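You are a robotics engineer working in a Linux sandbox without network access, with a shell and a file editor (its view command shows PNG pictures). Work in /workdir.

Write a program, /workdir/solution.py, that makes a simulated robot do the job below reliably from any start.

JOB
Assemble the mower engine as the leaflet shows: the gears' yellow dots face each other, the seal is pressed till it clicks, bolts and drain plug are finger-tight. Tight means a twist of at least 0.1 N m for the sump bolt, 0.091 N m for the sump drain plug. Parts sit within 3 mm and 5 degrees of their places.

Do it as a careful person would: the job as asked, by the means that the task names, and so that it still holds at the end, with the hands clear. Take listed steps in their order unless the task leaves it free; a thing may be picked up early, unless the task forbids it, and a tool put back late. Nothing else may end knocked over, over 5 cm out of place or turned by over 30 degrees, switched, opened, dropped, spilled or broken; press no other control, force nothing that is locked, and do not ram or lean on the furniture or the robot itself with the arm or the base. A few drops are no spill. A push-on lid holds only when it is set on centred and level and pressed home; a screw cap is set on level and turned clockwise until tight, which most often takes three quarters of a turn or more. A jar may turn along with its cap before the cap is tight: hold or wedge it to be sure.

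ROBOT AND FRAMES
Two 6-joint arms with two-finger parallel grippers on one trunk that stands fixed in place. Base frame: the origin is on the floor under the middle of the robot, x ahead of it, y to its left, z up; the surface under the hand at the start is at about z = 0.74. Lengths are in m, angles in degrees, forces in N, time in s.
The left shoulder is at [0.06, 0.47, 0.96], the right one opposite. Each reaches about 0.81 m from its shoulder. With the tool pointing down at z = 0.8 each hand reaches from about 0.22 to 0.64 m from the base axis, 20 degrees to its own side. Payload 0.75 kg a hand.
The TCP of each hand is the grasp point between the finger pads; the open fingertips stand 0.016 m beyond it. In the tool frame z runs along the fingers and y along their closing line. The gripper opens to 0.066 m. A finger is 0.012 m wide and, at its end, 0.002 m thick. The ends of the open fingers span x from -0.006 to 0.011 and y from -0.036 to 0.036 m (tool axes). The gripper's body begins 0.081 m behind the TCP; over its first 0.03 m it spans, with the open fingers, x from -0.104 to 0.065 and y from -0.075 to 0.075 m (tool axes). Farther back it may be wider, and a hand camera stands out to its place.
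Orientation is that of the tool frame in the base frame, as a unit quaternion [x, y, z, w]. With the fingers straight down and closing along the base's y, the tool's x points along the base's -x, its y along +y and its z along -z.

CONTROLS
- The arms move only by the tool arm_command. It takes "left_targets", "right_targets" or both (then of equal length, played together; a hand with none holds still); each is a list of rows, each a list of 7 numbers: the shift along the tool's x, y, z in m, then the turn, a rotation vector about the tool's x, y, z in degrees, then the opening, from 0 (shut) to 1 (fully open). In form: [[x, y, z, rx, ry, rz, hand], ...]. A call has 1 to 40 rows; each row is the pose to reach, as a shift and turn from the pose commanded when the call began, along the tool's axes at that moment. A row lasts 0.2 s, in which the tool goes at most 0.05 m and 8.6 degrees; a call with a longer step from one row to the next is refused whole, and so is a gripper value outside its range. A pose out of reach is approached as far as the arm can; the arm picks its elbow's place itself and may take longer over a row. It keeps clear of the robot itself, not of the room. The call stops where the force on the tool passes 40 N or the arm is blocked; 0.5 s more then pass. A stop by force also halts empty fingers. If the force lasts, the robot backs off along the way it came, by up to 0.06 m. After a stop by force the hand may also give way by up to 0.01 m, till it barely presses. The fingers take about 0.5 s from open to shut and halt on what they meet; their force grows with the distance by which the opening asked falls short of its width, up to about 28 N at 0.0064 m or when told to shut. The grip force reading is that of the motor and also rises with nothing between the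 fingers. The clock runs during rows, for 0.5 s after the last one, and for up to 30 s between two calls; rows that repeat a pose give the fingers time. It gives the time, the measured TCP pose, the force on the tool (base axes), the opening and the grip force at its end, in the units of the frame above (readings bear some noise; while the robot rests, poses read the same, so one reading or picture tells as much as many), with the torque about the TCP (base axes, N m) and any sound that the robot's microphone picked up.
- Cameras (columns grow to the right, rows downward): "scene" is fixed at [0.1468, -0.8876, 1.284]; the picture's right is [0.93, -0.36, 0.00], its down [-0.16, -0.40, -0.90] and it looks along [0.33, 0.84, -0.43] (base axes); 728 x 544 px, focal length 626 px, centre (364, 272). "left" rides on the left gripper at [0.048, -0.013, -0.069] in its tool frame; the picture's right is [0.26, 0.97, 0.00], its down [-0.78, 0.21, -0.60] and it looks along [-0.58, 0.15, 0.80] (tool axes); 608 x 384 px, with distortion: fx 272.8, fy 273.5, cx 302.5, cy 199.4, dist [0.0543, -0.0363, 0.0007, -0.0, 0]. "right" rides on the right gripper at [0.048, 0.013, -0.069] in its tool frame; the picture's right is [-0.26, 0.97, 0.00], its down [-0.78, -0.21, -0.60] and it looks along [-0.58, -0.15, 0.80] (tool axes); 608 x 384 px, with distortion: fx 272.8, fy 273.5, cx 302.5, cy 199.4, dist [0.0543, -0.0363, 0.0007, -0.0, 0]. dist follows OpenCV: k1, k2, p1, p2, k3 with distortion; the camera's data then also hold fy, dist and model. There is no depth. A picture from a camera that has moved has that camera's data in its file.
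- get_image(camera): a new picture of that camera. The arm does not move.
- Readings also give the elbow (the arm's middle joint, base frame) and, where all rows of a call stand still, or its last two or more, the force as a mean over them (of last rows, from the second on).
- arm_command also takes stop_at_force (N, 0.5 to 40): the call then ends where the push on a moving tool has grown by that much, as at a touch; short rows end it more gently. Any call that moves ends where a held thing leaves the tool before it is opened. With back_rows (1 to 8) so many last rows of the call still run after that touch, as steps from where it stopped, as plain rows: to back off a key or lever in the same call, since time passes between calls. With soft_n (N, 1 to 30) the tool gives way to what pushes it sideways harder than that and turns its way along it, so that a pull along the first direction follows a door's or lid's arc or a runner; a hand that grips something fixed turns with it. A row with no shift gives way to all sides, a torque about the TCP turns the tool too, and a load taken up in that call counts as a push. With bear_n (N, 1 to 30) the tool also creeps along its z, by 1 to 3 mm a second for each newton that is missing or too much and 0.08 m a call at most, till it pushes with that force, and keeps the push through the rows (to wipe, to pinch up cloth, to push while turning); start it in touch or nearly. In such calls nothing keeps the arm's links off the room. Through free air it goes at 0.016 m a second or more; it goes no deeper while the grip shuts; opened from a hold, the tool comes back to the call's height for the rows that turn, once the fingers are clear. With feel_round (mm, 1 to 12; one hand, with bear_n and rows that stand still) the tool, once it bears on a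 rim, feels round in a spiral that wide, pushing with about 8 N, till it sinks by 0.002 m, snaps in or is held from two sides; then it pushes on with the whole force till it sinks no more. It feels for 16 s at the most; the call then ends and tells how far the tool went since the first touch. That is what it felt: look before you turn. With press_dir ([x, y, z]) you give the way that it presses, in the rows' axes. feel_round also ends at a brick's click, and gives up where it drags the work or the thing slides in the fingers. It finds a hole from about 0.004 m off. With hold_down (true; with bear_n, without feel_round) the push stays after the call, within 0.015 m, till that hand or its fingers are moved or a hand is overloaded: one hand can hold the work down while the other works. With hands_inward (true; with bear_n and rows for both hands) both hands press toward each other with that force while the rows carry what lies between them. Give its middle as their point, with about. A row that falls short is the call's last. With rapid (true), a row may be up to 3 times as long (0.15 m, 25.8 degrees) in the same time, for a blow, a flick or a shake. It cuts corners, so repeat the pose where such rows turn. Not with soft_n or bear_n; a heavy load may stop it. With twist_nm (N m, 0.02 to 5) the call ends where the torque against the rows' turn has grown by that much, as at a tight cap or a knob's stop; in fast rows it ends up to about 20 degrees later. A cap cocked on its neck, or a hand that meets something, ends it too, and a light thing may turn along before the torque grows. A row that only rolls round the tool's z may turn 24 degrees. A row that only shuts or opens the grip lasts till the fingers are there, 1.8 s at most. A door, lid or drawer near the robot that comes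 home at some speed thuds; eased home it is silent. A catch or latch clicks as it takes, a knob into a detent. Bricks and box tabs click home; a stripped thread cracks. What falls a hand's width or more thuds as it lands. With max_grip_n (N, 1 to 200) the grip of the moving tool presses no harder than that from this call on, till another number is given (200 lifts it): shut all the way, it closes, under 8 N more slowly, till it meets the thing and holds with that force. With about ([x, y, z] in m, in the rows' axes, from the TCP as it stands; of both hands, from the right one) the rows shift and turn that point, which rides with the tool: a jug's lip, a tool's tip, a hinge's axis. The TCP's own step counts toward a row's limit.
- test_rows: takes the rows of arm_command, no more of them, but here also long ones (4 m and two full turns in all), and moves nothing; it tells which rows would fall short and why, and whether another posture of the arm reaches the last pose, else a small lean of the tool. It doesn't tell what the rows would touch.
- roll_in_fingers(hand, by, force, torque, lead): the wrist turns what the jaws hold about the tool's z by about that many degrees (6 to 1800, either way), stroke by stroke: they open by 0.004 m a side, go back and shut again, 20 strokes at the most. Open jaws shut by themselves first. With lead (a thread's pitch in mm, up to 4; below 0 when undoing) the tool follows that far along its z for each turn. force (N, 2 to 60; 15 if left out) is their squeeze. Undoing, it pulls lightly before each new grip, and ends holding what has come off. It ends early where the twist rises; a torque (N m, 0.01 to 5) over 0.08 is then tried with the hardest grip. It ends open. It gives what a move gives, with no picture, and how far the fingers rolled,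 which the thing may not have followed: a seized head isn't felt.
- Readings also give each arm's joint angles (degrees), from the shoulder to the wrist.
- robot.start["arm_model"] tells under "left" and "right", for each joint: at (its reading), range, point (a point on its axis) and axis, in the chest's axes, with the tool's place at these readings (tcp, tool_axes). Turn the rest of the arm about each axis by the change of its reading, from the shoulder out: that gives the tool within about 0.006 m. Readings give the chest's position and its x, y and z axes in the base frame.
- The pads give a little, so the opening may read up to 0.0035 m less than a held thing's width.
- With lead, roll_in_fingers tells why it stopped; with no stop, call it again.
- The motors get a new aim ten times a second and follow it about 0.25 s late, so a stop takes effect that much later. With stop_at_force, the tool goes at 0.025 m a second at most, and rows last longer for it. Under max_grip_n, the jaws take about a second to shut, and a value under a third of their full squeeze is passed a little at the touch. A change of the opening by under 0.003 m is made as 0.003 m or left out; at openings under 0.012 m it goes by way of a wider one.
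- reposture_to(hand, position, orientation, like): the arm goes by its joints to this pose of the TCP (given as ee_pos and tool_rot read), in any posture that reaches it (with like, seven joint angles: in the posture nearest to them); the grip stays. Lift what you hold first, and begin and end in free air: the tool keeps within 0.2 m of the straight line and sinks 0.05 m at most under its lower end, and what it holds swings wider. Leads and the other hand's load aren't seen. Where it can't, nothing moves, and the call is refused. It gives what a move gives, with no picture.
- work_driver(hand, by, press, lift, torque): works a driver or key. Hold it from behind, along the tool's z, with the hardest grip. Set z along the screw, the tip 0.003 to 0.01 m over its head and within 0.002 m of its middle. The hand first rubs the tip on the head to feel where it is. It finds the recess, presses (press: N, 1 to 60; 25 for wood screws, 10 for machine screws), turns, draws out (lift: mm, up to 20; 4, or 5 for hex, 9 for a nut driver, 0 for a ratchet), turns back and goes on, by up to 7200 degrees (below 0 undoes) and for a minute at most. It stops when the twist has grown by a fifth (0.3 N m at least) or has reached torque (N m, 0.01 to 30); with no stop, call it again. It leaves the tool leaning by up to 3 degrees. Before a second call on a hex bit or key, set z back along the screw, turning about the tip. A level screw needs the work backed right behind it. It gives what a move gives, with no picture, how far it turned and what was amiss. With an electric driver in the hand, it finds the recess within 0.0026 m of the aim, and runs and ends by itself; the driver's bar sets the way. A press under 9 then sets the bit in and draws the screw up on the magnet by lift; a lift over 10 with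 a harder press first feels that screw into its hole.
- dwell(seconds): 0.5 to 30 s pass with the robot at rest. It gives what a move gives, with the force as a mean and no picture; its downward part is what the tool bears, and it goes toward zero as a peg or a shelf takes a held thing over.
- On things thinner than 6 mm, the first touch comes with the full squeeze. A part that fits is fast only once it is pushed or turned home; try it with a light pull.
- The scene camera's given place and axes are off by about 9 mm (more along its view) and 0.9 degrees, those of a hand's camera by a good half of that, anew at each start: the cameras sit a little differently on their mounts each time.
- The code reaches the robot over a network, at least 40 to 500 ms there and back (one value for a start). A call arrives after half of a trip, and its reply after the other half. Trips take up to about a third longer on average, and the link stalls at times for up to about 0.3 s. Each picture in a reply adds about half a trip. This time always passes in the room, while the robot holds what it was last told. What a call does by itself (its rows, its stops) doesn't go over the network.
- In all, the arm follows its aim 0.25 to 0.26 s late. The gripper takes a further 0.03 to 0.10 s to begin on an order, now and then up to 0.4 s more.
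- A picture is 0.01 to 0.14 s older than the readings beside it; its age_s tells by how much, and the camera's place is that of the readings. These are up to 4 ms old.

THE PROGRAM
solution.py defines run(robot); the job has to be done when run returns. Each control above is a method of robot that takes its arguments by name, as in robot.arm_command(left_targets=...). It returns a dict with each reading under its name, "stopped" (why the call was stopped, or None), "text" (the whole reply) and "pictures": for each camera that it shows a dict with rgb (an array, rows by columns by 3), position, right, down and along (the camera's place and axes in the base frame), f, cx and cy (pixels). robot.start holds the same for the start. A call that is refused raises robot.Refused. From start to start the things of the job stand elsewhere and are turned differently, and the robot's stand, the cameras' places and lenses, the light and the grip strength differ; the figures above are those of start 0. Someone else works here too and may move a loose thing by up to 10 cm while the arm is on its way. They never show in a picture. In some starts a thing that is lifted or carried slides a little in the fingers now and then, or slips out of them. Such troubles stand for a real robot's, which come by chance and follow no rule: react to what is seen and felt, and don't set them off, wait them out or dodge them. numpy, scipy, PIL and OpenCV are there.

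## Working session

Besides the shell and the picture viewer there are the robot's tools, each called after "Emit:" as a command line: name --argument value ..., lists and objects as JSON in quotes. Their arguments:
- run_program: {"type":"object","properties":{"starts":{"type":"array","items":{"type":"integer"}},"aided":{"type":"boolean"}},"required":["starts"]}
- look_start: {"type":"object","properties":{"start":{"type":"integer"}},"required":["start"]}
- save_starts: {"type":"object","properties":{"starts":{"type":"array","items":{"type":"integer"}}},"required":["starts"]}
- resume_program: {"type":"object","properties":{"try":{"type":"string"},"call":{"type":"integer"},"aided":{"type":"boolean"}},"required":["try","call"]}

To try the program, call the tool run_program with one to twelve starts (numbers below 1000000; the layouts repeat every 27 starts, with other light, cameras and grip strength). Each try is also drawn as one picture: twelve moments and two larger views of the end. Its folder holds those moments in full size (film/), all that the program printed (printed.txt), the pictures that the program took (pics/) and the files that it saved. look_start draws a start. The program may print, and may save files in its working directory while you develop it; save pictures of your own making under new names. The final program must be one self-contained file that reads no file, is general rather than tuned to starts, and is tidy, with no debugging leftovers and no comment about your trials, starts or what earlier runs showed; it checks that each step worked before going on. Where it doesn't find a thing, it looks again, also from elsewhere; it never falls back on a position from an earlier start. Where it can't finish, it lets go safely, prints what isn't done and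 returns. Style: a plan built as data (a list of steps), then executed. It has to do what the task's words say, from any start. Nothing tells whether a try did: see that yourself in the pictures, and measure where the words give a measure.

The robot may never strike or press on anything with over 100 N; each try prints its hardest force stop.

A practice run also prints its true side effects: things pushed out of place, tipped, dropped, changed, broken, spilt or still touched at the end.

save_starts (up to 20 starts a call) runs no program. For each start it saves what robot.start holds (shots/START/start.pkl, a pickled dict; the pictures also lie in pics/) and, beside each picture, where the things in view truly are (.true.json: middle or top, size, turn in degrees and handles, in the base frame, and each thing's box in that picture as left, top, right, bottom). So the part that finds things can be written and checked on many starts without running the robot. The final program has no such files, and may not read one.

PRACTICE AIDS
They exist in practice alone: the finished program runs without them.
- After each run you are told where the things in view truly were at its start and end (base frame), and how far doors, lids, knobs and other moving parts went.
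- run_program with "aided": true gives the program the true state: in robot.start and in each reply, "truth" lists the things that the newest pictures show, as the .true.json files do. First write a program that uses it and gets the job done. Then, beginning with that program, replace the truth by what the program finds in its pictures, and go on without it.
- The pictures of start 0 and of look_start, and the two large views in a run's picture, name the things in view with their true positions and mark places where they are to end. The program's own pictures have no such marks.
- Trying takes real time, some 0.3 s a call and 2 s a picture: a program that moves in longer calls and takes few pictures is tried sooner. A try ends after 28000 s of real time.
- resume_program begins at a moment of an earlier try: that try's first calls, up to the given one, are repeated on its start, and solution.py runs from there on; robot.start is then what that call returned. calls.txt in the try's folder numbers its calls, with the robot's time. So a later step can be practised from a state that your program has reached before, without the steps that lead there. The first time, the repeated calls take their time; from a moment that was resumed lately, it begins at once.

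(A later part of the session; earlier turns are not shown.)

```bash
cd /workdir/dev/src; cat e_shapes.py f_fit.py
```

```text
# ---------------------------------------------------------------------------- shapes

def circle(radius, at=(0, 0), count=None, phase=0.0):
    a = phase + np.linspace(0, 2 * np.pi, count or int(max(16, 4 * radius)), endpoint=False)
    return np.c_[np.cos(a), np.sin(a)] * np.reshape(radius, (-1, 1)) + at


def box(x0, x1, y0, y1):
    return np.array([(x0, y0), (x1, y0), (x1, y1), (x0, y1)], float)


def teeth(count, pitch_radius, phase=0.0):
    a = (np.arange(count)[:, None] + phase + [-0.33, -0.11, 0.11, 0.33]).ravel() * 2 * np.pi / count
    return np.c_[np.cos(a), np.sin(a)] * (pitch_radius + np.tile([-1.7, 1.5, 1.5, -1.7], count))[:, None]


def belt(wheels, grown):
    """The outline of a belt round circles (x, y, radius), grown outward."""
    points = np.vstack([circle(r + grown, (x, y), 120) for x, y, r in wheels]).astype(np.float32)
    return cv2.convexHull(points)[:, 0].astype(float)


class Shape:
    """A solid as maps of its top and bottom, and the edges that show on it. It is drawn in millimetres."""

    CELL = 0.5

    def __init__(self, reach):
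        self.reach = reach
        steps = np.arange(-reach, reach + self.CELL / 2, self.CELL)
        self.grid = np.stack(np.meshgrid(steps, steps, indexing='ij'), -1).astype(np.float32)
        self.top = np.full(self.grid.shape[:2], -1e3, np.float32)
        self.bottom = -self.top
        self.edges, self.walls = np.zeros((0, 9)), np.zeros((0, 6))

    def covered(self, outline):
        mask = np.zeros(self.top.shape, np.uint8)
        cv2.fillPoly(mask, [np.round((outline[:, ::-1] + self.reach) / self.CELL * 16).astype(np.int32)], 1, shift=4)
        return mask > 0

    def line(self, outline, z, outward=0.0, upward=1.0):
        """An edge along a closed, anticlockwise outline."""
        sides = np.roll(outline, -1, 0) - outline
        ends = np.cumsum(norm(sides))
        count = int(np.clip(ends[-1] / 1.3, 14, 40 + ends[-1] / 3))
        way = (np.arange(count) + 0.5) * ends[-1] / count
        i = np.searchsorted(ends, way)
        along = unit(sides[i])
        points = outline[i] + sides[i] - along * (ends[i] - way)[:, None]
        one = np.ones(count)
        self.edges = np.vstack([self.edges, np.c_[points, z * one, along, 0 * one,
                                                  along[:, 1] * outward, -along[:, 0] * outward, upward * one]])
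        return self

    def lathe(self, profile, at=(0, 0), shown=True):
        """A turned piece. Its profile (radius, height) runs outward along the bottom, up and back in."""
        profile = np.array(profile, float)
        radius = norm(self.grid - at)
        sides = np.roll(profile, -1, 0) - profile
        normals = unit(sides)[:, ::-1] * [1, -1]
        for (r, z), (dr, dz), normal, before in zip(profile, sides, normals, np.roll(normals, 1, 0)):
            if dr:
                part = (radius - r) / dr
                within = (part >= 0) & (part <= 1)
                self.top[within] = np.maximum(self.top, z + part * dz)[within]
                self.bottom[within] = np.minimum(self.bottom, z + part * dz)[within]
            if shown and r and normal @ before < 0.9:
                self.line(circle(r, at, 90), z, *unit(normal + before))
            if shown and dz > 2.5 and normal[0] > 0.8:
                heights = (np.arange(int(dz / 1.3)) + 0.5) / int(dz / 1.3)
                self.walls = np.vstack([self.walls] + [(*at, r + t * dr, z + t * dz, *normal) for t in heights])
        return self

    def prism(self, outline, z0, z1, hollow=None, shown='top'):
        within = self.covered(outline)
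        if hollow is not None:
            within &= ~self.covered(hollow)
            self.line(hollow, z1, -0.7, 0.7)
        self.top[within], self.bottom[within] = np.maximum(self.top[within], z1), np.minimum(self.bottom[within], z0)
        if 'top' in shown:
            self.line(outline, z1, 0.7, 0.7)
        if 'foot' in shown:
            self.line(outline, z0, 0.9, 0.4)
        if 'corners' in shown:
            for corner, z in itertools.product(outline, np.arange(z0 + 1, z1, 1.5)):
                self.edges = np.vstack([self.edges, (*corner, z, *UP, *unit(corner - outline.mean(0)), 0)])
        return self

    def bore(self, radius, at, mouth, floor=-1e3):
        self.top[norm(self.grid - at) < radius] = floor
        return self.line(circle(radius, at, 90), mouth, -0.7, 0.7)

    def done(self):
        """Drops the edges that other pieces have buried."""
        points, outward = self.edges[:, :3], self.edges[:, 6:]
        beside = points + 0.9 * np.sign(norm(outward[:, :2]))[:, None] * unit(outward * [1, 1, 0]) - 0.4 * UP
        flush = (outward[:, 2] > 0) & (outward[:, 2] < 0.75) & (np.abs(self.heights(beside)[1] - points[:, 2]) < 0.05)
        concave = self.heights(points - 0.9 * outward * [1, 1, 0])[1] > points[:, 2] + 0.4
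        self.edges = self.edges[~(flush & ~concave) & ~self.holds(points + outward)]
        solid = self.top > self.bottom
        corners = np.vstack([np.c_[self.grid[solid], face[solid]] for face in (self.top, self.bottom)])
        self.low, self.high = corners.min(0) * MM, corners.max(0) * MM
        solid[1::2] = solid[:, 1::2] = False
        layers = np.linspace(1, 0, 2 if self.reach > 50 else int((self.high - self.low)[2] / (1.5 * MM)) + 2)
        self.cloud = np.vstack([np.c_[self.grid[solid], (self.bottom + t * (self.top - self.bottom))[solid]] for t in layers]) * MM
        flat = (solid & (cv2.morphologyEx(self.top, cv2.MORPH_GRADIENT, np.ones((5, 5))) < 1.5)).nonzero()
        self.faces = np.c_[self.grid[flat], self.top[flat]][::1 + len(flat[0]) // 200] * MM
        del self.grid
        return self

    def heights(self, points):
        i, j = (np.clip((points[..., k] + self.reach) / self.CELL + 0.5, 0, len(self.top) - 1).astype(int) for k in (0, 1))
        return self.bottom[i, j], self.top[i, j]

    def holds(self, points):
        bottom, top = self.heights(points)
        return (points[..., 2] > bottom) & (points[..., 2] < top)

    def blocks(self, points, eye):
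        """Which of these points the solid hides from the eye; all in metres, in its own frame."""
        way = unit(eye - points) + 1e-9
        near, far = (self.low - points) / way, (self.high - points) / way
        enter = np.maximum(np.minimum(near, far).max(1), 0)
        leave = np.minimum(np.maximum(near, far).min(1), norm(eye - points))
        hidden = leave > enter
        if hidden.any():
            count = int(np.clip((leave - enter).max() / (1.2 * MM), 4, 60))
            steps = enter[hidden, None] + (leave - enter)[hidden, None] * (np.arange(count) + 0.5) / count
            hidden[hidden] = self.holds((points[hidden, None] + way[hidden, None] * steps[..., None]) / MM).any(1)
        return hidden

    def outline(self, eye):
        """The edges and contours that the eye sees: points and directions, in metres."""
        centre, radius, z, out, up = self.walls[:, :2], *self.walls[:, 2:].T
        to_eye = eye[:2] / MM - centre
        cosine = (out * radius - up * (eye[2] / MM - z)) / (out * norm(to_eye) + 1e-9)
        edges = [self.edges]
        for side in (-1, 1):
            a = bearing(to_eye.T) + side * np.arccos(np.clip(cosine, -1, 1))
            u = np.c_[np.cos(a), np.sin(a)]
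            contour = np.c_[centre + u * radius[:, None], z, -u * up[:, None], out, u * out[:, None], up]
            edges.append(contour[np.abs(cosine) < 0.9])
        edges = np.vstack(edges)
        edges = edges[~self.blocks((edges[:, :3] + 0.6 * edges[:, 6:]) * MM, eye)]
        return edges[:, :3] * MM, edges[:, 3:6]


def tube(inner, outer, z0, z1):
    return [(inner, z0), (outer, z0), (outer, z1), (inner, z1)]


def hexagon(across_flats):
    return circle(across_flats / np.sqrt(3), count=6)


# The engine's frame stands on the bench under the crank, with x toward the cylinder.
CAM_AT, GOVERNOR_AT, PLUG_AT = (24.25, -53.3), (-37.1, -47.3), (-46.25, -19.45)
DOWELS_AT = [(6.8, 59.1), (-4.2, -99.8)]
BOLTS_AT = [(-46.1, 37.45), (60.8, -92.35), (52.85, 27.5), (-56.8, -79.15)]
WALL = [(0, 0, 55), (*CAM_AT, 49), (*GOVERNOR_AT, 32.5)]
RIM = 71.7


def flange(z0, z1, hollow, shown='top'):
    shape = Shape(165 if z0 else 112).prism(belt(WALL, 3.35), z0, z1, belt(WALL, -3.35) if hollow else None, shown)
    for at in DOWELS_AT + BOLTS_AT:
        shape.prism(circle(9.5, at, 60), z0, z1, shown=shown)
    return shape


def crankcase():
    shape = flange(16, RIM, True).prism(box(-93, 99, -127, 81), 0, 16, shown='').prism(belt(WALL, 0), 16, 20, shown='')
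    shape.prism(box(57, 156, -26, 26), 20, 66, shown='').prism(box(87, 154, -44, 44), 0, 71, shown='')
    shape.prism(belt([(-3, 0, 38), (22, 0, 18)], 0), 20, 58, shown='')
    shape.lathe([(0, 58), (15, 58), (15, 61.6), (11, 61.6), (11, 117.9), (9, 119.9), (9, 142.9), (6.9, 146), (0, 146)])
    shape.lathe(tube(7.15, 12.2, 20, 39), CAM_AT)
    shape.lathe([(0, 20), (8, 20), (8, 62.8), (3, 62.8), (3, 84.5), (2, 86.5), (0, 86.5)], GOVERNOR_AT)
    for at in DOWELS_AT + BOLTS_AT:
        shape.bore(5.2 if at in DOWELS_AT else 4.25, at, RIM, 58)
    return shape.done()


def gasket():
    shape = flange(0, 1.8, True)
    for at in DOWELS_AT + BOLTS_AT:
        shape.bore(5.6 if at in DOWELS_AT else 4.8, at, 1.8)
    return shape.done()


def cover():
    shape = flange(0, 24.7, False, 'top foot').lathe(tube(0, 10, 24.7, 32.6), CAM_AT).lathe(tube(0, 11.3, 24.7, 30.3), PLUG_AT)
    shape.lathe([(0, 24.7), (23, 24.7), (23, 40.2), (18.3, 40.2), (17.7, 34.5), (0, 34.5)])
    for at in BOLTS_AT:
        shape.bore(4.47, at, 24.7)
    return shape.bore(11.4, (0, 0), 34.5).bore(6.15, PLUG_AT, 30.3).done()


def camshaft():
    shape = Shape(43).lathe([(0, 0), (4.7, 0), (7, 3), (7, 14), (0, 14)]).lathe(tube(0, 9, 14, 37), shown=False)
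    shape.lathe(tube(0, 39, 37, 47), shown=False).line(teeth(52, 39, 0.5), 47).line(circle(3.3, (34, 0)), 47)
    shape.lathe([(0, 47), (10, 47), (10, 49.5), (7, 49.5), (7, 73), (4.7, 76), (0, 76)])
    for at in circle(24.5, count=4, phase=np.pi / 4):
        shape.bore(4.6, at, 47, 46)
    return shape.done()


def governor():
    shape = Shape(26).lathe(tube(3.2, 22.5, 0, 8), shown=False).line(teeth(30, 22.5), 8).lathe(tube(3.2, 6.3, 8, 10.6))
    return shape.prism(box(9, 18.5, -5, 5), 8, 19).prism(box(-18.5, -9, -5, 5), 8, 19).done()


def leaflet():
    shape = Shape(215).prism(box(0, 193, -210, 210), 0, 2)
    for x in range(8, 150, 4):
        within = shape.covered(box(x - 6, x + 4, -210, 210))
        shape.top[within] = x * 1.73
    return shape.done()


def rack():
    shape = Shape(132).prism(box(-37.5, 37.5, -128, 128), 0, 16).prism(box(5.5, 37.5, -33, 128), 16, 32).bore(7.5, (0, -94.5), 16, 5)
    for y in (5, 47, 89):
        shape.bore(5.7, (-20.5, y), 16, 5)
    for y in (-16, 26, 68, 110):
        shape.bore(4.5, (20, y), 32, 5)
    return shape.done()


def stand(length, span, height, plate):
    shape = Shape(length / 2 + 5).prism(box(-plate / 2, plate / 2, -span / 2, span / 2), 0, 3, shown='')
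    for y in (-span / 2, span / 2):
        shape.prism(box(-length / 2, length / 2, y - 3.5, y + 3.5), 0, height)
    return shape.done()


def shapes():
    return {
        'leaflet': leaflet(), 'rack': rack(), 'gasket stand': stand(170, 64, 13.3, 55), 'washer stand': stand(28.5, 26, 11, 28.5),
        'crankcase': crankcase(), 'gasket': gasket(), 'cover': cover(), 'camshaft': camshaft(), 'governor gear': governor(),
        'timing gear': Shape(23).lathe(tube(11.2, 19.5, 0, 14), shown=False).line(teeth(26, 19.5), 14)
                                .bore(11.2, (0, 0), 14).line(circle(2.7, (16.6, 0)), 14).done(),
        'sleeve': Shape(8).lathe([(3.2, 0), (5.9, 0), (6.05, 17), (0, 17), (0, 14), (3.2, 14)]).done(),
        'washer': Shape(19).lathe(tube(11.4, 17.85, 0, 1.8), shown=False).line(circle(11.4), 1.8).line(circle(17.85), 1.8).done(),
        'bearing': Shape(23).lathe(tube(11.15, 22, 0, 12)).line(circle(14.2), 12).line(circle(19.05), 12).done(),
        'dowel': Shape(7).lathe([(0, 0), (3.9, 0), (5, 1.5), (5, 18.5), (3.9, 20), (0, 20)]).done(),
        'seal': Shape(19).lathe([(11.3, 0), (17, 0), (17.9, 1), (17.9, 7.5), (17.5, 8), (12.5, 8), (11.3, 5)]).line(circle(14.25), 8).line(circle(16.25), 8).done(),
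        'pulley': Shape(29).lathe([(9.15, 0), (27, 0), (27, 2), (20, 11), (27, 18.5), (27, 20), (14, 20), (14, 22.9), (9.15, 22.9)]).done(),
        'plug': Shape(12).lathe([(0, 0), (4.5, 0), (6, 3), (6, 8.6), (10.3, 8.6), (10.3, 10.2), (0, 10.2)])
                         .prism(hexagon(16), 10.2, 19.8, shown='top corners foot').done(),
        'bolt': Shape(11).lathe([(0, 0), (2.7, 0), (4, 4), (4, 37), (8.5, 37), (8.5, 38.7), (0, 38.7)])
                         .prism(hexagon(13), 38.7, 49, shown='top corners').done(),
    }


SHAPES = shapes()


# ---------------------------------------------------------------------------- fitting shapes to pictures

class Thing:
    def __init__(self, kind, T, score=0.0):
        self.kind, self.shape, self.T, self.score = kind, SHAPES[kind], T, score

    def at(self, T):
        return Thing(self.kind, T)

    def points(self, count=300):
        return carry(self.T, self.shape.cloud[::(len(self.shape.cloud) // count) | 1])

    def holds(self, points):
        return self.shape.holds(carry(inverse(self.T), points) / MM)

    @property
    def middle(self):
        return carry(self.T, (self.shape.low + self.shape.high) / 2)

    @property
    def radius(self):
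        return norm(self.shape.high - self.shape.low) / 2

    def blocks(self, points, eye):
        back = inverse(self.T)
        return self.shape.blocks(carry(back, points), carry(back, eye))


def visible(points, view, others):
    seen = view.sees(view.project(points), 4) & ((points - view.eye) @ view.T[:3, 2] > 0.02)
    if seen.any():
        middle = points[seen].mean(0)
        way, spread = middle - view.eye, norm(points[seen] - middle).max()
        for other in others:
            nearest = view.eye + way * np.clip((other.middle - view.eye) @ way / (way @ way), 0, 1)
            if seen.any() and norm(nearest - other.middle) < other.radius + spread:
                seen[seen] = ~other.blocks(points[seen] + 1.2 * MM * unit(view.eye - points[seen]), view.eye)
    return seen


class Sighting:
    """The edges of a thing that one picture should show, and the picture's contrast around them."""

    BLEND = np.array([[0.33, 0.4, 0.27], [0.8, -0.8, 0], [0.3, 0.3, -0.6]], np.float32)

    def __init__(self, thing, view, others, reach):
        points, along = thing.shape.outline(carry(inverse(thing.T), view.eye))
        seen = visible(carry(thing.T, points), view, others)
        self.view, self.points, self.along, self.count = view, points[seen], along[seen], seen.sum()
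        self.pixel = (thing.middle - view.eye) @ view.T[:3, 2] / view.focal[0]
        if self.count:
            uv, pad = view.project(carry(thing.T, self.points)), min(reach / abs(self.pixel), 150) + 8
            self.corner = np.maximum(uv.min(0) - pad, 0).astype(int)
            right, bottom = (uv.max(0) + pad).astype(int)
            self.image = np.sqrt(view.rgb[self.corner[1]:bottom, self.corner[0]:right] + np.float32(6)) @ self.BLEND.T

    def lay(self, T):
        """The edges' pixels, their normals, and how the pixels follow a nudge of the thing."""
        points = carry(T, self.points)
        uv = self.view.project(points)
        slope = np.stack([self.view.project(points + 1e-5 * e) - uv for e in np.eye(3)], -1) * 1e5
        along = unit(np.einsum('nij,nj->ni', slope, self.along @ T[:3, :3].T))
        follow = np.concatenate([slope, np.cross((points - T[:3, 3])[:, None], slope)], 2)
        return uv - self.corner, along[:, ::-1] * [1, -1], follow

    def blur(self, sigma):
        smooth = cv2.GaussianBlur(self.image, (0, 0), sigma)
        du, dv = (cv2.Sobel(smooth, cv2.CV_32F, 1 - k, k, scale=np.hypot(sigma, 1) / 8) for k in (0, 1))
        self.tensor = np.stack([(du * du).sum(2), (du * dv).sum(2), (dv * dv).sum(2)], -1)

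    def answer(self, uv, normal):
        """From 0 to 1, how well the picture shows an edge with this normal at each pixel."""
        a, b, c = np.moveaxis(sample(self.tensor, uv), -1, 0)
        across = np.maximum(a * normal[..., 0] ** 2 + 2 * b * normal[..., 0] * normal[..., 1] + c * normal[..., 1] ** 2, 0)
        return across / (across + 4 * np.maximum(a + c - across, 0) + 0.04)

    def nearest_edges(self, uv, normal, reach):
        """How far along its normal each edge lies from one in the picture, and how clear that one is."""
        steps = np.arange(-reach - 1.5, reach + 1.6, 0.5)
        line = uv[:, None] + normal[:, None] * steps[:, None]
        profile = sum(sample(self.image, line + normal[:, None, ::-1] * [k, -k]) for k in (-0.8, 0, 0.8)) / 3
        strength, steps = norm(profile[:, 3:] - profile[:, :-3]), steps[:-3] + 0.75
        left, here, right = strength[:, :-2], strength[:, 1:-1], strength[:, 2:]
        clear = here ** 2 / (here ** 2 + 0.25) * (here >= left) * (here >= right)
        best = np.arange(len(uv)), (clear * np.sqrt(here) * np.exp(-(steps[1:-1] / reach) ** 2 * 1.5)).argmax(1)
        between = (right - left)[best] / np.maximum((2 * here - left - right)[best], 1e-6) / 4
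        return steps[1:-1][best[1]] + np.clip(between, -0.25, 0.25), clear[best]


def sightings(thing, views, others=(), reach=4 * MM, most=6):
    """The pictures that show a thing best."""
    def merit(view):
        return unit(view.eye - thing.middle)[2] - 4 * norm(view.eye - thing.middle)

    found, others = [], [o for o in others if o is not thing]
    corners = thing.middle + circle(thing.radius * 0.5, count=4) @ np.eye(3)[:2]
    for view in sorted(views, key=merit, reverse=True):
        if len(found) < most and visible(corners, view, ()).any():
            sighting = Sighting(thing, view, others, reach)
            found += [sighting] if sighting.count > 7 else []
    return found


def search(poses, sights, steps=np.zeros((1, 6)), grain=0.0):
    """Of these poses with each of these nudges, the one whose edges fall best on those in the pictures, and its score."""
    total, count = np.zeros((len(poses), len(steps))), 1e-9
    for s in sights:
        s.blur(max(0.6, 0.6 * grain / s.pixel))
        for scores, T in zip(total, poses):
            uv, normal, follow = (a[::1 + s.count // 150] for a in s.lay(T))
            scores += s.answer(uv + (follow @ steps.T).transpose(2, 0, 1), normal).mean(1) * min(s.count, 60)
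        count += min(s.count, 60)
    i, j = np.unravel_index(total.argmax(), total.shape)
    return nudged(poses[i], steps[j]), total[i, j] / count


def refine(T, sights, freedom, reaches=(3, 2, 1.5, 1.5)):
    """Draws a pose onto the pictures' edges. The rows of freedom are the nudges that are likely."""
    start, amount = T, np.zeros(len(freedom))
    for reach in reaches:
        rows, misses, weights = [np.zeros((0, len(freedom)))], [[]], [[]]
        for s in sights:
            uv, normal, follow = s.lay(T)
            miss, clear = s.nearest_edges(uv, normal, reach)
            rows.append(np.einsum('ni,nij->nj', normal, follow) @ freedom.T)
            misses.append(miss)
            weights.append(clear * min(1.0, (60 / s.count) ** 0.5))
        J, miss, clear = np.vstack(rows), np.concatenate(misses), np.concatenate(weights)
        step = np.zeros(len(freedom))
        for _ in range(4):
            w = 2 * clear / (1 + ((miss - J @ step) / (0.35 * reach)) ** 2) ** 1.5
            step = np.linalg.solve((J.T * w) @ J + np.eye(len(step)), (J.T * w) @ miss - amount)
        amount += step
        T = nudged(start, amount @ freedom)
    return T


def freedom(shift=(0, 0, 0), turn=(0, 0, 0), axes=np.eye(3), lever=(0, 0, 0)):
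    """Likely shifts (mm) and turns (degrees) along and about these axes, which meet a lever short of the origin."""
    rows = np.kron(np.eye(2), axes.T) * np.r_[np.multiply(shift, MM), np.multiply(turn, DEG)][:, None]
    rows[:, :3] += np.cross(rows[:, 3:], lever)
    return rows[rows.any(1)]


def lattice(reach, grain, rises=(0,)):
    """Level shifts within reach, at each of these rises."""
    steps = np.arange(-round(reach / grain), round(reach / grain) + 1) * grain
    return np.array([(x, y, z, 0, 0, 0) for x in steps for y in steps for z in rises if np.hypot(x, y) <= reach * 1.1])


class Fingertips:
    """The edges of the open fingers that stand out in their own camera's pictures."""

    def __init__(self, view):
        ends = np.array([corners[[[0, 1], [2, 5], [3, 7]]] for corners in finger_corners(view.width)]).reshape(-1, 2, 3)
        along = np.repeat(ends[:, 1] - ends[:, 0], 20, 0)
        self.edges = np.repeat(ends[:, 0], 20, 0) + along * np.tile(np.linspace(0.05, 0.8, 20), 6)[:, None], unit(along)
        self.T, self.middle, self.shape = view.tool, view.tool[:3, 3], self

    def outline(self, eye):
        return self.edges


def find_fingertips(arm, views):
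    """Places the fingers in front of their camera; they are what stays sharp in the mean of its pictures."""
    own = [v for v in views if v.arm is arm]
    mean = copy.copy(own[-1])
    mean.rgb, mean.hidden = sum(v.rgb.astype(np.float32) for v in own) / len(own), None
    sights = [Sighting(Fingertips(mean), mean, (), 6 * MM)]
    T, _ = search([mean.tool], sights, lattice(3.5 * MM, 0.5 * MM, np.arange(-3, 3.1, 0.5) * MM), 0.5 * MM)
    T = refine(T, sights, freedom((2, 2, 2), (0, 0, 0.1), T[:3, :3]))
    arm.tips = arm.tips @ inverse(mean.tool) @ T
    for v in own:
        arm.place(v)
```

```bash
cd /workdir/dev/src; cat g_find.py h_room.py i_plan.py
```

```text
# ---------------------------------------------------------------------------- finding things

# Chromas against that of the bench, and how widely each strays.
GREY, BLUE, GREEN = (-0.24, -0.25, 0.13), (-0.85, -0.72, 0.4), (-0.7, 0.12, 0.3)
YELLOW, RED, WOODEN = (-0.05, 0.52, 0.2), (0.3, -0.2, 0.3), (-0.03, 0.08, 0.2)

# How a kind looks: its colour, how many times it repeats in a turn (0: round), the leans (degrees)
# at which it comes to rest, the score of its edges when it fits, and the radius (mm) of its dot.
Looks = namedtuple('Looks', 'colour repeats leans score dot', defaults=(0,))
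LOOKS = {
    'crankcase': Looks(GREY, 1, (0,), 0.78), 'leaflet': Looks(GREY, 1, (0,), 0.7), 'cover': Looks(GREY, 1, (0,), 0.78),
    'gasket': Looks(GREEN, 1, (0,), 0.83), 'camshaft': Looks(GREY, 1, (0, 49.5, 126), 0.55, 34),
    'pulley': Looks(YELLOW, 0, (0,), 0.79), 'bearing': Looks(RED, 0, (0,), 0.85), 'washer': Looks(YELLOW, 0, (0,), 0.88),
    'sleeve': Looks(BLUE, 0, (0, 90), 0.8), 'timing gear': Looks(GREY, 1, (0,), 0.55, 16.6), 'seal': Looks(GREY, 0, (0,), 0.86),
    'governor gear': Looks(GREY, 2, (0,), 0.45), 'plug': Looks(YELLOW, 6, (0, 104, 55), 0.58),
    'rack': Looks(WOODEN, 1, (0,), 0.85), 'gasket stand': Looks(WOODEN, 2, (0,), 0.75), 'washer stand': Looks(WOODEN, 2, (0,), 0.65),
    'bolt': Looks(GREY, 6, (82,), 0.58), 'dowel': Looks(GREY, 0, (0, 90), 0.65),
}
FIXTURES = ('crankcase', 'leaflet', 'rack', 'gasket stand', 'washer stand')
EVERYTHING = [*LOOKS, 'bolt', 'bolt', 'bolt', 'dowel']


def likeness(tint, colour):
    return np.exp(-((tint[..., 0] - colour[0]) ** 2 + (tint[..., 1] - colour[1]) ** 2) / (2 * colour[2] ** 2))


def set_on_bench(thing):
    """The thing, turned as it is, resting on the bench with its middle over the origin."""
    return thing.at(shifted(thing.T, [*-thing.middle[:2], BENCH - thing.points(3000)[:, 2].min()]))


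class Plan:
    """The bench from above, layer by layer: the level edges and the colours that the pictures agree on."""

    def __init__(self, views, corner, size):
        self.views, self.corner, self.shape = views, np.array(corner), np.round(np.divide(size, 2 * MM)).astype(int) * 2
        self.layers, self.open = {}, np.ones(self.shape, np.float32)

    def cells(self, points):
        return np.round((points[..., :2] - self.corner) / MM).astype(np.int32)

    def bench(self):
        """The corners of the bench's top."""
        wood = (cv2.blur(self.layer(0)[..., 2], (9, 9)) > -0.07) & np.any(self.layer(0) != 0, -1)
        _, patches, sizes, _ = cv2.connectedComponentsWithStats(cv2.morphologyEx(np.uint8(wood), cv2.MORPH_OPEN, np.ones((31, 31))))
        areas = np.r_[0, sizes[1:, cv2.CC_STAT_AREA]]
        cells = np.argwhere((areas > areas.max() / 5)[patches])
        return self.corner + cv2.boxPoints(cv2.minAreaRect(cells.astype(np.float32))) * MM

    def restrict(self, outline, inside):
        """From now on looks only well inside a convex outline, or well outside it."""
        mask = cv2.fillConvexPoly(np.zeros(self.shape, np.uint8), cv2.convexHull(self.cells(outline)[:, ::-1].copy()), 1)
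        self.open *= mask if inside else 1 - cv2.dilate(mask, np.ones((7, 7)))

    def layer(self, height, cell=1):
        """Edges as vectors of twice their angle, and tints, at this many millimetres."""
        if (height, cell) not in self.layers:
            self.layers[height, cell] = self.gather(height) if cell == 1 else \
                cv2.GaussianBlur(self.layer(height), (0, 0), 1.2)[::cell, ::cell] * np.float32([2, 2, 1, 1])
        return self.layers[height, cell]

    def gather(self, height):
        total = np.zeros((*self.shape, 5), np.float32)
        for view in self.views:
            over = view.eye[2] - BENCH - height * MM
            first, last = (np.clip((view.eye[:2] + k * over - self.corner) / MM, 0, self.shape).astype(int) for k in (-1.3, 1.3))
            if (last - first).min() < 8:
                continue
            corner = self.corner + first * MM
            top, valid = view.plan_view(corner, last - first, MM, BENCH + height * MM)
            smooth = cv2.GaussianBlur(np.sqrt(top + np.float32(6)) @ Sighting.BLEND.T, (0, 0), 0.7)
            dx, dy = (cv2.Sobel(smooth, cv2.CV_32F, k, 1 - k, scale=1 / 8) for k in (0, 1))
            xx, xy, yy = (np.einsum('ijk,ijk->ij', a, b) for a, b in ((dx, dx), (dx, dy), (dy, dy)))
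            x, y = (((corner[k] - view.eye[k] + np.arange((last - first)[k]) * MM) / over) ** 2 for k in (0, 1))
            weight = (valid / (1 + x[:, None] + y) ** 3 / over ** 2).astype(np.float32)
            share = weight / (xx + yy + 0.1)
            total[first[0]:last[0], first[1]:last[1]] += np.dstack(
                [(yy - xx) * share, -2 * xy * share, view.tint(top)[..., :2] * weight[..., None], weight])
        return total[..., :4] / (total[..., 4:] + 0.1)

    def match(self, thing, cell):
        """How well a thing's edges and colour fit with it over each cell instead of over the origin."""
        half = int(thing.radius / MM / cell) + 8

        def stamp(points, values):
            kernel = np.zeros((2 * half + 1,) * 2, np.float32)
            np.add.at(kernel, tuple(np.round(points[:, :2] / MM / cell).astype(int).T + half), values)
            return kernel

        def layer_of(points):
            return int(np.median(points[:, 2] - BENCH) / MM / 4 + 0.5) * 4

        points, along = thing.shape.outline(carry(inverse(thing.T), thing.middle + UP))
        points, along = carry(thing.T, points), along @ thing.T[:3, :3].T
        height = layer_of(points)
        near = np.abs(points[:, 2] - BENCH - height * MM) < 6 * MM
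        layer, angle = self.layer(height, cell), 2 * bearing(along[near].T)
        body = thing.points(20000)
        inside = (stamp(body[np.abs(body[:, 2] - BENCH - height * MM) < 10 * MM], 1) > 0).astype(np.float32)
        whole = (stamp(body, 1) > 0).astype(np.float32)
        around = cv2.dilate(whole, np.ones((3, 3)), iterations=5) - cv2.dilate(whole, np.ones((3, 3)))
        colour = LOOKS[thing.kind].colour
        terms = [(likeness(layer[..., 2:], colour) * (colour is not WOODEN), inside / inside.sum() - 0.8 * around / around.sum()),
                 (layer[..., 0], stamp(points[near], np.cos(angle) / len(angle))),
                 (layer[..., 1], stamp(points[near], np.sin(angle) / len(angle)))]
        mask = self.open[::cell, ::cell]
        return mask * sum(cv2.filter2D(image * mask, -1, kernel, borderType=cv2.BORDER_CONSTANT) for image, kernel in terms)

    def guesses(self, kind, tilt, known):
        """The likeliest poses of a kind at one lean, apart from where known things are."""
        looks, size = LOOKS[kind], Thing(kind, pose()).radius
        cell = 2 if size > 30 * MM else 1
        whole = 2 * np.pi / (1 if tilt else looks.repeats) if tilt or (looks.repeats and not looks.dot and size > 20 * MM) else 1e-3
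        trials = [set_on_bench(Thing(kind, pose(rotation=rot_z(turn) @ rot_y(tilt))))
                  for turn in np.arange(0, whole, np.clip(4 * MM / size, 2.5 * DEG, 15 * DEG))]
        best, which = -1.0, 0
        for i, trial in enumerate(trials):
            score = self.match(trial, cell)
            best, which = np.maximum(best, score), np.where(score > best, i, which)
        peaks = np.argwhere((best == cv2.dilate(best, np.ones((13, 13)))) & (best > 0.1))
        for peak in peaks[np.argsort(-best[tuple(peaks.T)])]:
            trial, place = trials[which[tuple(peak)]], self.corner + peak * cell * MM
            if overlap(trial.at(shifted(trial.T, [*place, 0 if kind in FIXTURES else 14 * MM])), known) < 0.3:
                yield trial.at(shifted(trial.T, [*place, 0]))


def overlap(thing, others):
    """The share of a thing that lies in others."""
    points = thing.points(150)
    inside = np.zeros(len(points), bool)
    for other in others:
        if other is not thing and norm(other.middle - thing.middle) < other.radius + thing.radius:
            inside |= other.holds(points)
    return inside.mean()


def tints(points, sights, others):
    """The mean tint at each of these points, and which of them are seen."""
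    total, count = np.zeros((len(points), 3)), np.zeros(len(points))
    for s in sights:
        seen = visible(points, s.view, others)
        total[seen] += s.view.tint(sample(s.view.rgb, s.view.project(points[seen])))
        count += seen
    return total / np.maximum(count, 1)[:, None], count > 0


def spun(T, angle):
    return T @ pose(rotation=rot_z(angle))


def face_dot(thing, sights, others):
    """Turns a gear's pose so that its dot lies on the yellow one."""
    turns = np.arange(0, 360, 2) * DEG
    ring = np.c_[circle(LOOKS[thing.kind].dot * MM, count=180), np.full(180, thing.shape.faces[:, 2].min() + MM)]
    tint, seen = tints(carry(thing.T, ring), sights, others)
    yellow = np.clip(tint[:, 1] - np.median(tint[seen, 1]) - 0.15, 0, None) * seen if seen.any() else 0 * turns
    peak = turns[(yellow + np.roll(yellow, 1) + np.roll(yellow, -1)).argmax()]
    near = wrap(turns - peak)
    weight = yellow * (np.abs(near) < 4.5 / LOOKS[thing.kind].dot)
    return spun(thing.T, peak + (weight @ near) / (weight.sum() + 1e-9)), yellow.max() > 0.1


def rate(thing, sights, others):
    """About 1 for a thing whose edges and colour the pictures show."""
    looks = LOOKS[thing.kind]
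    body = thing.shape.faces if lean(thing.T) < 0.3 else thing.shape.cloud[::len(thing.shape.cloud) // 150 | 1]
    tint, seen = tints(carry(thing.T, body) + 0.5 * MM * UP, sights, [o for o in others if o is not thing])
    colour = likeness(tint[seen], looks.colour).mean() if seen.any() else 0.0
    thing.parts = search([thing.T], sights)[1], colour  #dev
    return search([thing.T], sights)[1] / looks.score * min(1.0, 0.3 + colour / (0.7 if looks.colour is not RED else 0.5))


def fit(thing, views, others, reach=4 * MM, rises=(0,), respin=True):
    """The thing where the pictures show it, within reach of where it is thought to be."""
    looks, fitted = LOOKS[thing.kind], thing.at(thing.T)
    others = [o for o in others if o is not thing]
    lying, grain = lean(thing.T) > 20 * DEG, max(MM, reach / 5)
    sights = sightings(fitted, views, others, reach + max(rises) + thing.radius / 5)
    if not sights:
        return fitted
    poses = [fitted.T]
    if lying or (looks.repeats and not looks.dot and thing.radius > 20 * MM):
        poses = [turned(fitted.T, rot_z(k * grain / thing.radius), thing.middle) for k in range(-3, 4)]
    if respin and looks.dot:
        poses = [spun(T, k * 0.6 / looks.dot) for T in poses for k in range(-3, 5)][::3 if lying else 2]
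    fitted.T, _ = search(poses, sights, lattice(reach, grain, rises), grain)
    dotted = True
    for _ in range(2):
        if respin and looks.dot:
            fitted.T, dotted = face_dot(fitted, sights, others)
        elif respin and looks.repeats > 1 and looks.colour is not WOODEN:
            turns = np.arange(0, 360 / looks.repeats, 12) * DEG
            fitted.T, _ = search([spun(fitted.T, turn) for turn in turns], sights, lattice(MM, MM))
        sights = sightings(fitted, views, others)
        raised = len(sights) > 1 and (lying or fitted.T[2, 3] > BENCH + MM)
        likely = freedom((2, 2, 1.5 if raised else 0.2), (2, 2, 3) if raised else (0, 0, 3 * bool(looks.repeats)))
        if lying and looks.repeats:
            likely = np.vstack([likely, np.r_[0, 0, 0, fitted.T[:3, 2] * 4 * DEG]])
        fitted.T = refine(fitted.T, sights, likely)
    fitted.score = rate(fitted, sights, others) * (1.0 if dotted else 0.7)
    return fitted


def find(plan, kind, count, known):
    """The best fitting things of a kind, best first, that do not lie in known things or in each other."""
    size = Thing(kind, pose()).radius
    fits, found = [], []
    for tilt in LOOKS[kind].leans:
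        for guess in itertools.islice(plan.guesses(kind, tilt * DEG, known), count + (3 if size > 80 * MM else 7)):
            thing = fit(guess, plan.views, known)
            if kind not in FIXTURES and (thing.score < 0.93 or overlap(thing, known) > 0.1):
                fits.append(fit(guess, plan.views, known, rises=np.arange(0, 25, 2) * MM))
                fits[-1].score *= 0.95
            fits.append(thing)
            found = []
            for thing in sorted(fits, key=lambda t: -t.score):
                if overlap(thing, known + found) < 0.3 and all(norm(thing.middle - f.middle) > 8 * MM for f in found):
                    found.append(thing)
            if sum(thing.score > 0.85 for thing in found) >= count:
                return found
    return found


def find_all(views, kinds, known, bench=None, corner=(0.2, -0.7), size=(0.72, 1.4)):
    """Things of these kinds beside the known ones, and the bench's outline."""
    plan, found = Plan(views, corner, size), []
    bench = plan.bench() if bench is None else bench
    plan.restrict(bench + unit(bench - bench.mean(0)) * 12 * MM, inside=True)
    for kind in sorted(set(kinds), key=list(LOOKS).index):
        for leaflet in (thing for thing in known + found if thing.kind == 'leaflet'):
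            plan.restrict(leaflet.points(20000), inside=False)
        count = list(kinds).count(kind)
        fits = find(plan, kind, count, known + found)
        report(kind, count, fits)  #dev
        found += [thing for thing in fits[:count] if thing.score > (0.65 if kind in FIXTURES else 0.55)]
    return found, bench


# ---------------------------------------------------------------------------- room for the hand

def section(x0, x1, y0, y1, z, step, filled=False):
    """Points round a rectangle across the tool, or all over it; in millimetres."""
    xs, ys = (np.linspace(a, b, int((b - a) / step) + 2) for a, b in ((x0, x1), (y0, y1)))
    return [(x, y, z) for x in xs for y in ys if filled or x in (x0, x1) or y in (y0, y1)]


FINGER_SKIN = np.vstack([section(*(np.interp(-z, (-15.5, 45, 81), side) for side in
                                   ((-1.5, -23, -27), (9.5, 21, 21), (0, 5.5, 8), (2.3, 28, 28))), z, 3 + (15.5 - z) / 8)
                         for z in (15.5, 12.5, 9, 5, 0, -6, -13, -21, -30, -40, -51, -63, -75)]) * MM
BODY_SKIN = np.vstack([section(*sides, 14, filled=True) for sides in (
    (-20, 20, -78, 78, -79), (-38, 32, -78, 78, -92), (40, 58, -28, 28, -77), (67, 67, -28, 28, -88),
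    (-106, -60, -28, 28, -97), (-122, -122, -28, 28, -126))] + [section(-48, 48, -48, 48, z, 24) for z in (-140, -170, -200, -230)]) * MM


def hand_points(width):
    """Points on the hand at this opening, in the tool's frame."""
    finger = FINGER_SKIN + [0, width / 2, 0]
    return np.vstack([finger, finger * [1, -1, 1], BODY_SKIN])


class Relief:
    """The heights of the things on the bench, grown sideways by several margins."""

    CORNER, SIZE, MARGINS = np.array([0.1, -0.8]), (900, 1600), np.array([0, 1, 2, 3, 5, 8, 12])

    def __init__(self, things):
        heights = np.zeros(self.SIZE, np.float32)
        for thing in things:
            points = carry(thing.T, thing.shape.cloud)
            np.maximum.at(heights, self.cells(points), points[:, 2].astype(np.float32))
        heights = cv2.morphologyEx(heights, cv2.MORPH_CLOSE, np.ones((3, 3)))
        self.maps = np.dstack([cv2.dilate(heights, cv2.getStructuringElement(cv2.MORPH_ELLIPSE, (2 * m + 1,) * 2))
                               for m in self.MARGINS])

    def cells(self, points):
        return tuple(np.clip((points[..., k] - self.CORNER[k]) / MM + 0.5, 0, self.SIZE[k] - 1).astype(int) for k in (0, 1))

    def room(self, poses, points, upright, floor):
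        """For each pose of these points, how near they come to a thing; room above one counts upright times."""
        placed = (points @ np.swapaxes(poses[..., :3, :3], -1, -2) + poses[..., None, :3, 3]).astype(np.float32)
        over = np.maximum(placed[..., 2:] - self.maps[self.cells(placed)], 0)
        room = np.hypot(self.MARGINS.astype(np.float32) * MM, upright * over).min((-1, -2))
        return np.where(placed[..., 2].min(-1) > BENCH + floor, np.minimum(room, 12 * MM), 0)

    def free_spots(self, bench, radius):
        """Places in the middle of the bench that are open for this radius, the most open first."""
        free = np.zeros(self.SIZE, np.uint8)
        cv2.fillConvexPoly(free, cv2.convexHull(np.int32(self.cells(bench)[::-1]).T.copy()), 1)
        places = np.array(list(itertools.product(np.arange(0.26, 0.62, 0.01), np.arange(-0.42, 0.42, 0.01))))
        room = cv2.distanceTransform(free * (self.maps[..., 0] == 0), cv2.DIST_L2, 5)[self.cells(places)] * MM
        spots = []
        for i in np.argsort(-room)[:(room > radius).sum()]:
            if all(norm(places[i] - spot) > 35 * MM for spot in spots):
                spots.append(places[i])
        return spots


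# ---------------------------------------------------------------------------- grips

# How a kind is held: the width between the fingers, how far down its axis the fingertips go and its greatest
# width across the fingers' way (mm), and the tool's pitches to that axis. A kind's first hold seats it. The others,
# at a cost, only move it on the bench: the tool may be rolled, and the thing lie askew till the fingers shut.
Hold = namedtuple('Hold', 'width floor across pitches cost roll askew', defaults=(range(0, 41, 10), 0, 0, 0))
ANY_PITCH = range(0, 141, 10)
HOLDS = {
    'timing gear': [Hold(38, 4, 42)], 'camshaft': [Hold(14, 54, 14, range(0, 71, 10))], 'governor gear': [Hold(43, 1.5, 47)],
    'sleeve': [Hold(12, 9.5, 12, ANY_PITCH)], 'washer': [Hold(35, -0.5, 36)], 'bearing': [Hold(42, 3, 44)],
    'dowel': [Hold(10, 12, 10, ANY_PITCH)], 'gasket': [Hold(6.7, -1.5, 7)], 'cover': [Hold(46, 27, 46)],
    'plug': [Hold(16, 11.2, 18.5, ANY_PITCH)], 'seal': [Hold(35.8, 2.5, 36)], 'pulley': [Hold(52, 4, 54)],
    'bolt': [Hold(13, 39.7, 15, ANY_PITCH), Hold(49, 19.5, 50, (82, 90, 98), 3, 90),
             *(Hold(8, floor, 8 + abs(askew) / 3.5, range(30, 141, 6), (30 - floor) / 8 + (askew / 25) ** 2, 0, askew)
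               for floor in (22, 15, 8, 1) for askew in (0, 18, -18, 35, -35, 50, -50))],
}
KEYED, THREADED = ('timing gear', 'camshaft', 'gasket', 'cover'), ('bolt', 'plug')


def awkwardness(arm, tools, rise, relief=None, width=OPEN):
    """The cost of each of these tool poses, to be come down to from this much higher with the fingers so wide."""
    cost = np.full(len(tools), np.inf)
    slant, skew = np.arccos(np.clip(-tools[:, 2, 2], -1, 1)), np.abs(tools[:, 2, 1])
    some = np.flatnonzero((slant < 56 * DEG) & (skew < 0.7))
    low, high = arm.rough_joints(tools[some]), arm.rough_joints(pose(UP * rise) @ tools[some])
    leeway = np.minimum(arm.chain.leeway(low), arm.chain.leeway(high))
    cost[some] = np.where((leeway > 1.5 * DEG) & (np.abs(low - high).max(-1) < 60 * DEG),
                          (np.maximum(15 * DEG - leeway, 0) / (7 * DEG)) ** 2, np.inf)
    if relief:
        some = np.isfinite(cost)
        room = relief.room(tools[some], hand_points(width), 3.0, -1.6 * MM - 5 * MM * skew[some])
        cost[some] += np.where(room > 0.5 * MM, 12 * np.exp(-room / (1.5 * MM)) + (12 * MM - room) / (30 * MM), np.inf)
    return cost + (slant / (25 * DEG)) ** 2 + (skew / 0.2) ** 2


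def grip_sites(kind):
    """Where and facing which way the fingers may take a kind."""
    if kind != 'gasket':
        return np.array([pose(rotation=rot_z(heading * DEG)) for heading in range(0, 360, 6 if kind == 'bolt' else 10)])
    band = Shape(1).line(belt(WALL, 0), 0).edges[::4]
    return np.array([pose(at * MM, rot_z(bearing(along * way))) for at, along in zip(band[:, :3], band[:, 3:5]) for way in (1, -1)
                     if norm(at[:2] - np.array(DOWELS_AT + BOLTS_AT)).min() > 23])


@functools.cache
def grips(kind, hold):
    """The tool's poses in the frame of a thing that it holds so, by pitch and site."""
    sites, table = grip_sites(kind), []
    for pitch in np.union1d(hold.pitches, np.negative(hold.pitches)) * DEG:
        axes = tool_axes(0, pitch)
        pad = np.array([4, 0, 15 - (3 - 5 * abs(np.cos(pitch)) if hold.cost else 4 * abs(np.sin(pitch)))])
        lowest = ((np.array([(-1, 0, 15), (9, 0, 15), (-4, 0, 7), (10.5, 0, 7)]) - pad) @ axes[2]).min()
        table.append(sites @ pose(UP * (hold.floor - lowest) * MM, axes @ rot_z((hold.roll + hold.askew) * DEG)) @ pose(-pad * MM))
    return np.array(table)


def squared(grip, hold):
    """What becomes of a grip once the fingers have shut."""
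    return turned(grip, rot(grip[:3, 2] * -hold.askew * DEG), carry(grip, [4 * MM, 0, 0]))


def grip_costs(arm, kind, hold, T, rise, relief=None, spare=3 * MM):
    table = grips(kind, hold)
    costs = awkwardness(arm, T @ table.reshape(-1, 4, 4), rise, relief, hold.across * MM + 2 * spare)
    return costs.reshape(table.shape[:2]) + hold.cost


# ---------------------------------------------------------------------------- the plan

# Where a part goes in the engine's frame: its place, and the heights of its foot where it first meets
# the engine, where it is let go and where it ends (all in mm); its turn; and what is done to it then.
Step = namedtuple('Step', 'kind at mouth release seat turn finish', defaults=(0.0, None))
CRANK_TOP = 146
PLAN = [
    Step('timing gear', (0, 0), CRANK_TOP, 61.6, 61.6, bearing(CAM_AT)),
    Step('camshaft', CAM_AT, 39, 27, 27, bearing(CAM_AT) + np.pi),
    Step('governor gear', GOVERNOR_AT, 86.5, 62.8, 62.8),
    Step('sleeve', GOVERNOR_AT, 86.5, 73.5, 73.5),
    Step('washer', (0, 0), CRANK_TOP, 80, 75.6),
    Step('bearing', (0, 0), CRANK_TOP, 77.6, 77.6),
    *(Step('dowel', at, RIM, 61.7, 61.7) for at in DOWELS_AT),
    Step('gasket', (0, 0), 81.7, 76.7, RIM),
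    Step('cover', (0, 0), CRANK_TOP, 73.5, 73.5),
    *(Step('bolt', at, 98.2, 71.7, 61.2, finish='screw') for at in BOLTS_AT),
    Step('plug', PLUG_AT, 103.8, 101, 95.2, finish='screw'),
    Step('seal', (0, 0), CRANK_TOP, 112.7, 108, finish='press'),
    Step('pulley', (0, 0), CRANK_TOP, 119.9, 119.9),
]
HOVER = 30 * MM

DETOUR = 3.0

Pick = namedtuple('Pick', 'cost arm hold grip')


def cheapest(options):
    return min(options, key=lambda option: option[0])


class Routes:
    """The ways in which the arms can bring a part to its place."""

    def __init__(self, shop, step, thing):
        self.arms, self.thing, self.kind, self.hold = shop.arms, thing, step.kind, HOLDS[step.kind][0]
        self.relief = shop.relief(thing)
        self.spots = self.relief.free_spots(shop.bench, norm(thing.shape.cloud - thing.shape.cloud.mean(0)).max() + 6 * MM)
        self.goal, self.rise = shop.place_of(step, step.release), (step.mouth - step.release + 12) * MM
        self.seats = [grip_costs(arm, self.kind, self.hold, self.goal, self.rise, self.relief, 1.5 * MM) for arm in self.arms]
        if self.kind not in KEYED:
            self.seats = [costs.min(1, keepdims=True) for costs in self.seats]
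        self.least = np.min(self.seats) + (0 if 0 in LOOKS[self.kind].leans else 5)

    def picks(self, T, hold, relief, onward=(0, 0)):
        for arm, then in zip(self.arms, onward):
            costs = grip_costs(arm, self.kind, hold, T, HOVER, relief) + then
            best = np.unravel_index(costs.argmin(), costs.shape)
            yield Pick(costs[best], arm, hold, grips(self.kind, hold)[best])

    def direct(self, T, relief=None):
        return cheapest(self.picks(T, self.hold, relief, self.seats))

    def best_pick(self, detour):
        """The pick that leads straight to the seat, unless a stop on the bench makes all easier."""
        best, easy = self.direct(self.thing.T, self.relief), []
        for hold in HOLDS[self.kind]:
            if cheapest([best, *easy]).cost > hold.cost:
                easy += self.picks(self.thing.T, hold, self.relief)
        for pick in sorted(easy, key=lambda pick: pick.cost)[:3]:
            if pick.cost + detour + self.least < best.cost:
                onward, _ = self.stopover(pick.arm, squared(pick.grip, pick.hold), pick.hold)
                best = cheapest([best, pick._replace(cost=pick.cost + detour + onward)])
        return best

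    def seating(self, arm, grip, hold):
        """The cost of seating the part from this grip, and its pose for that."""
        goals = np.array([spun(self.goal, turn) for turn in np.arange(0, 1 if self.kind in KEYED else 360, 5) * DEG])
        costs = awkwardness(arm, goals @ grip, self.rise, self.relief, (hold.across + 3) * MM)
        return cheapest(zip(costs + (0 if hold == self.hold else np.inf), goals))

    def stopover(self, arm, grip, hold):
        """The cost of going on from this grip by way of a place on the bench, and the part's pose there."""
        turns, lying = [rot_z(turn) for turn in np.arange(0, 360, 15) * DEG], lean(self.thing.T) > 70 * DEG
        rests = turns * (0 in LOOKS[self.kind].leans) + [R @ self.thing.T[:3, :3] for R in turns if lying]
        rests = [set_on_bench(self.thing.at(pose(rotation=R))).T for R in rests]
        guesses = []
        for spot in self.spots:
            poses = pose([*spot, 0]) @ rests
            costs = awkwardness(arm, poses @ grip, HOVER)
            some = np.argsort(costs)[:min(np.isfinite(costs).sum(), 12 if lying or self.kind in KEYED else 1)]
            guesses += [(costs[i] + self.direct(poses[i]).cost, poses[i]) for i in some]
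        best = np.inf, None
        for guess, T in sorted(guesses, key=lambda guess: guess[0]):
            if guess < best[0] - 0.7:
                down = awkwardness(arm, T[None] @ grip, HOVER, self.relief, (hold.across + 6) * MM)[0]
                best = cheapest([best, (down + self.direct(T, self.relief).cost, T)])
        return best
```

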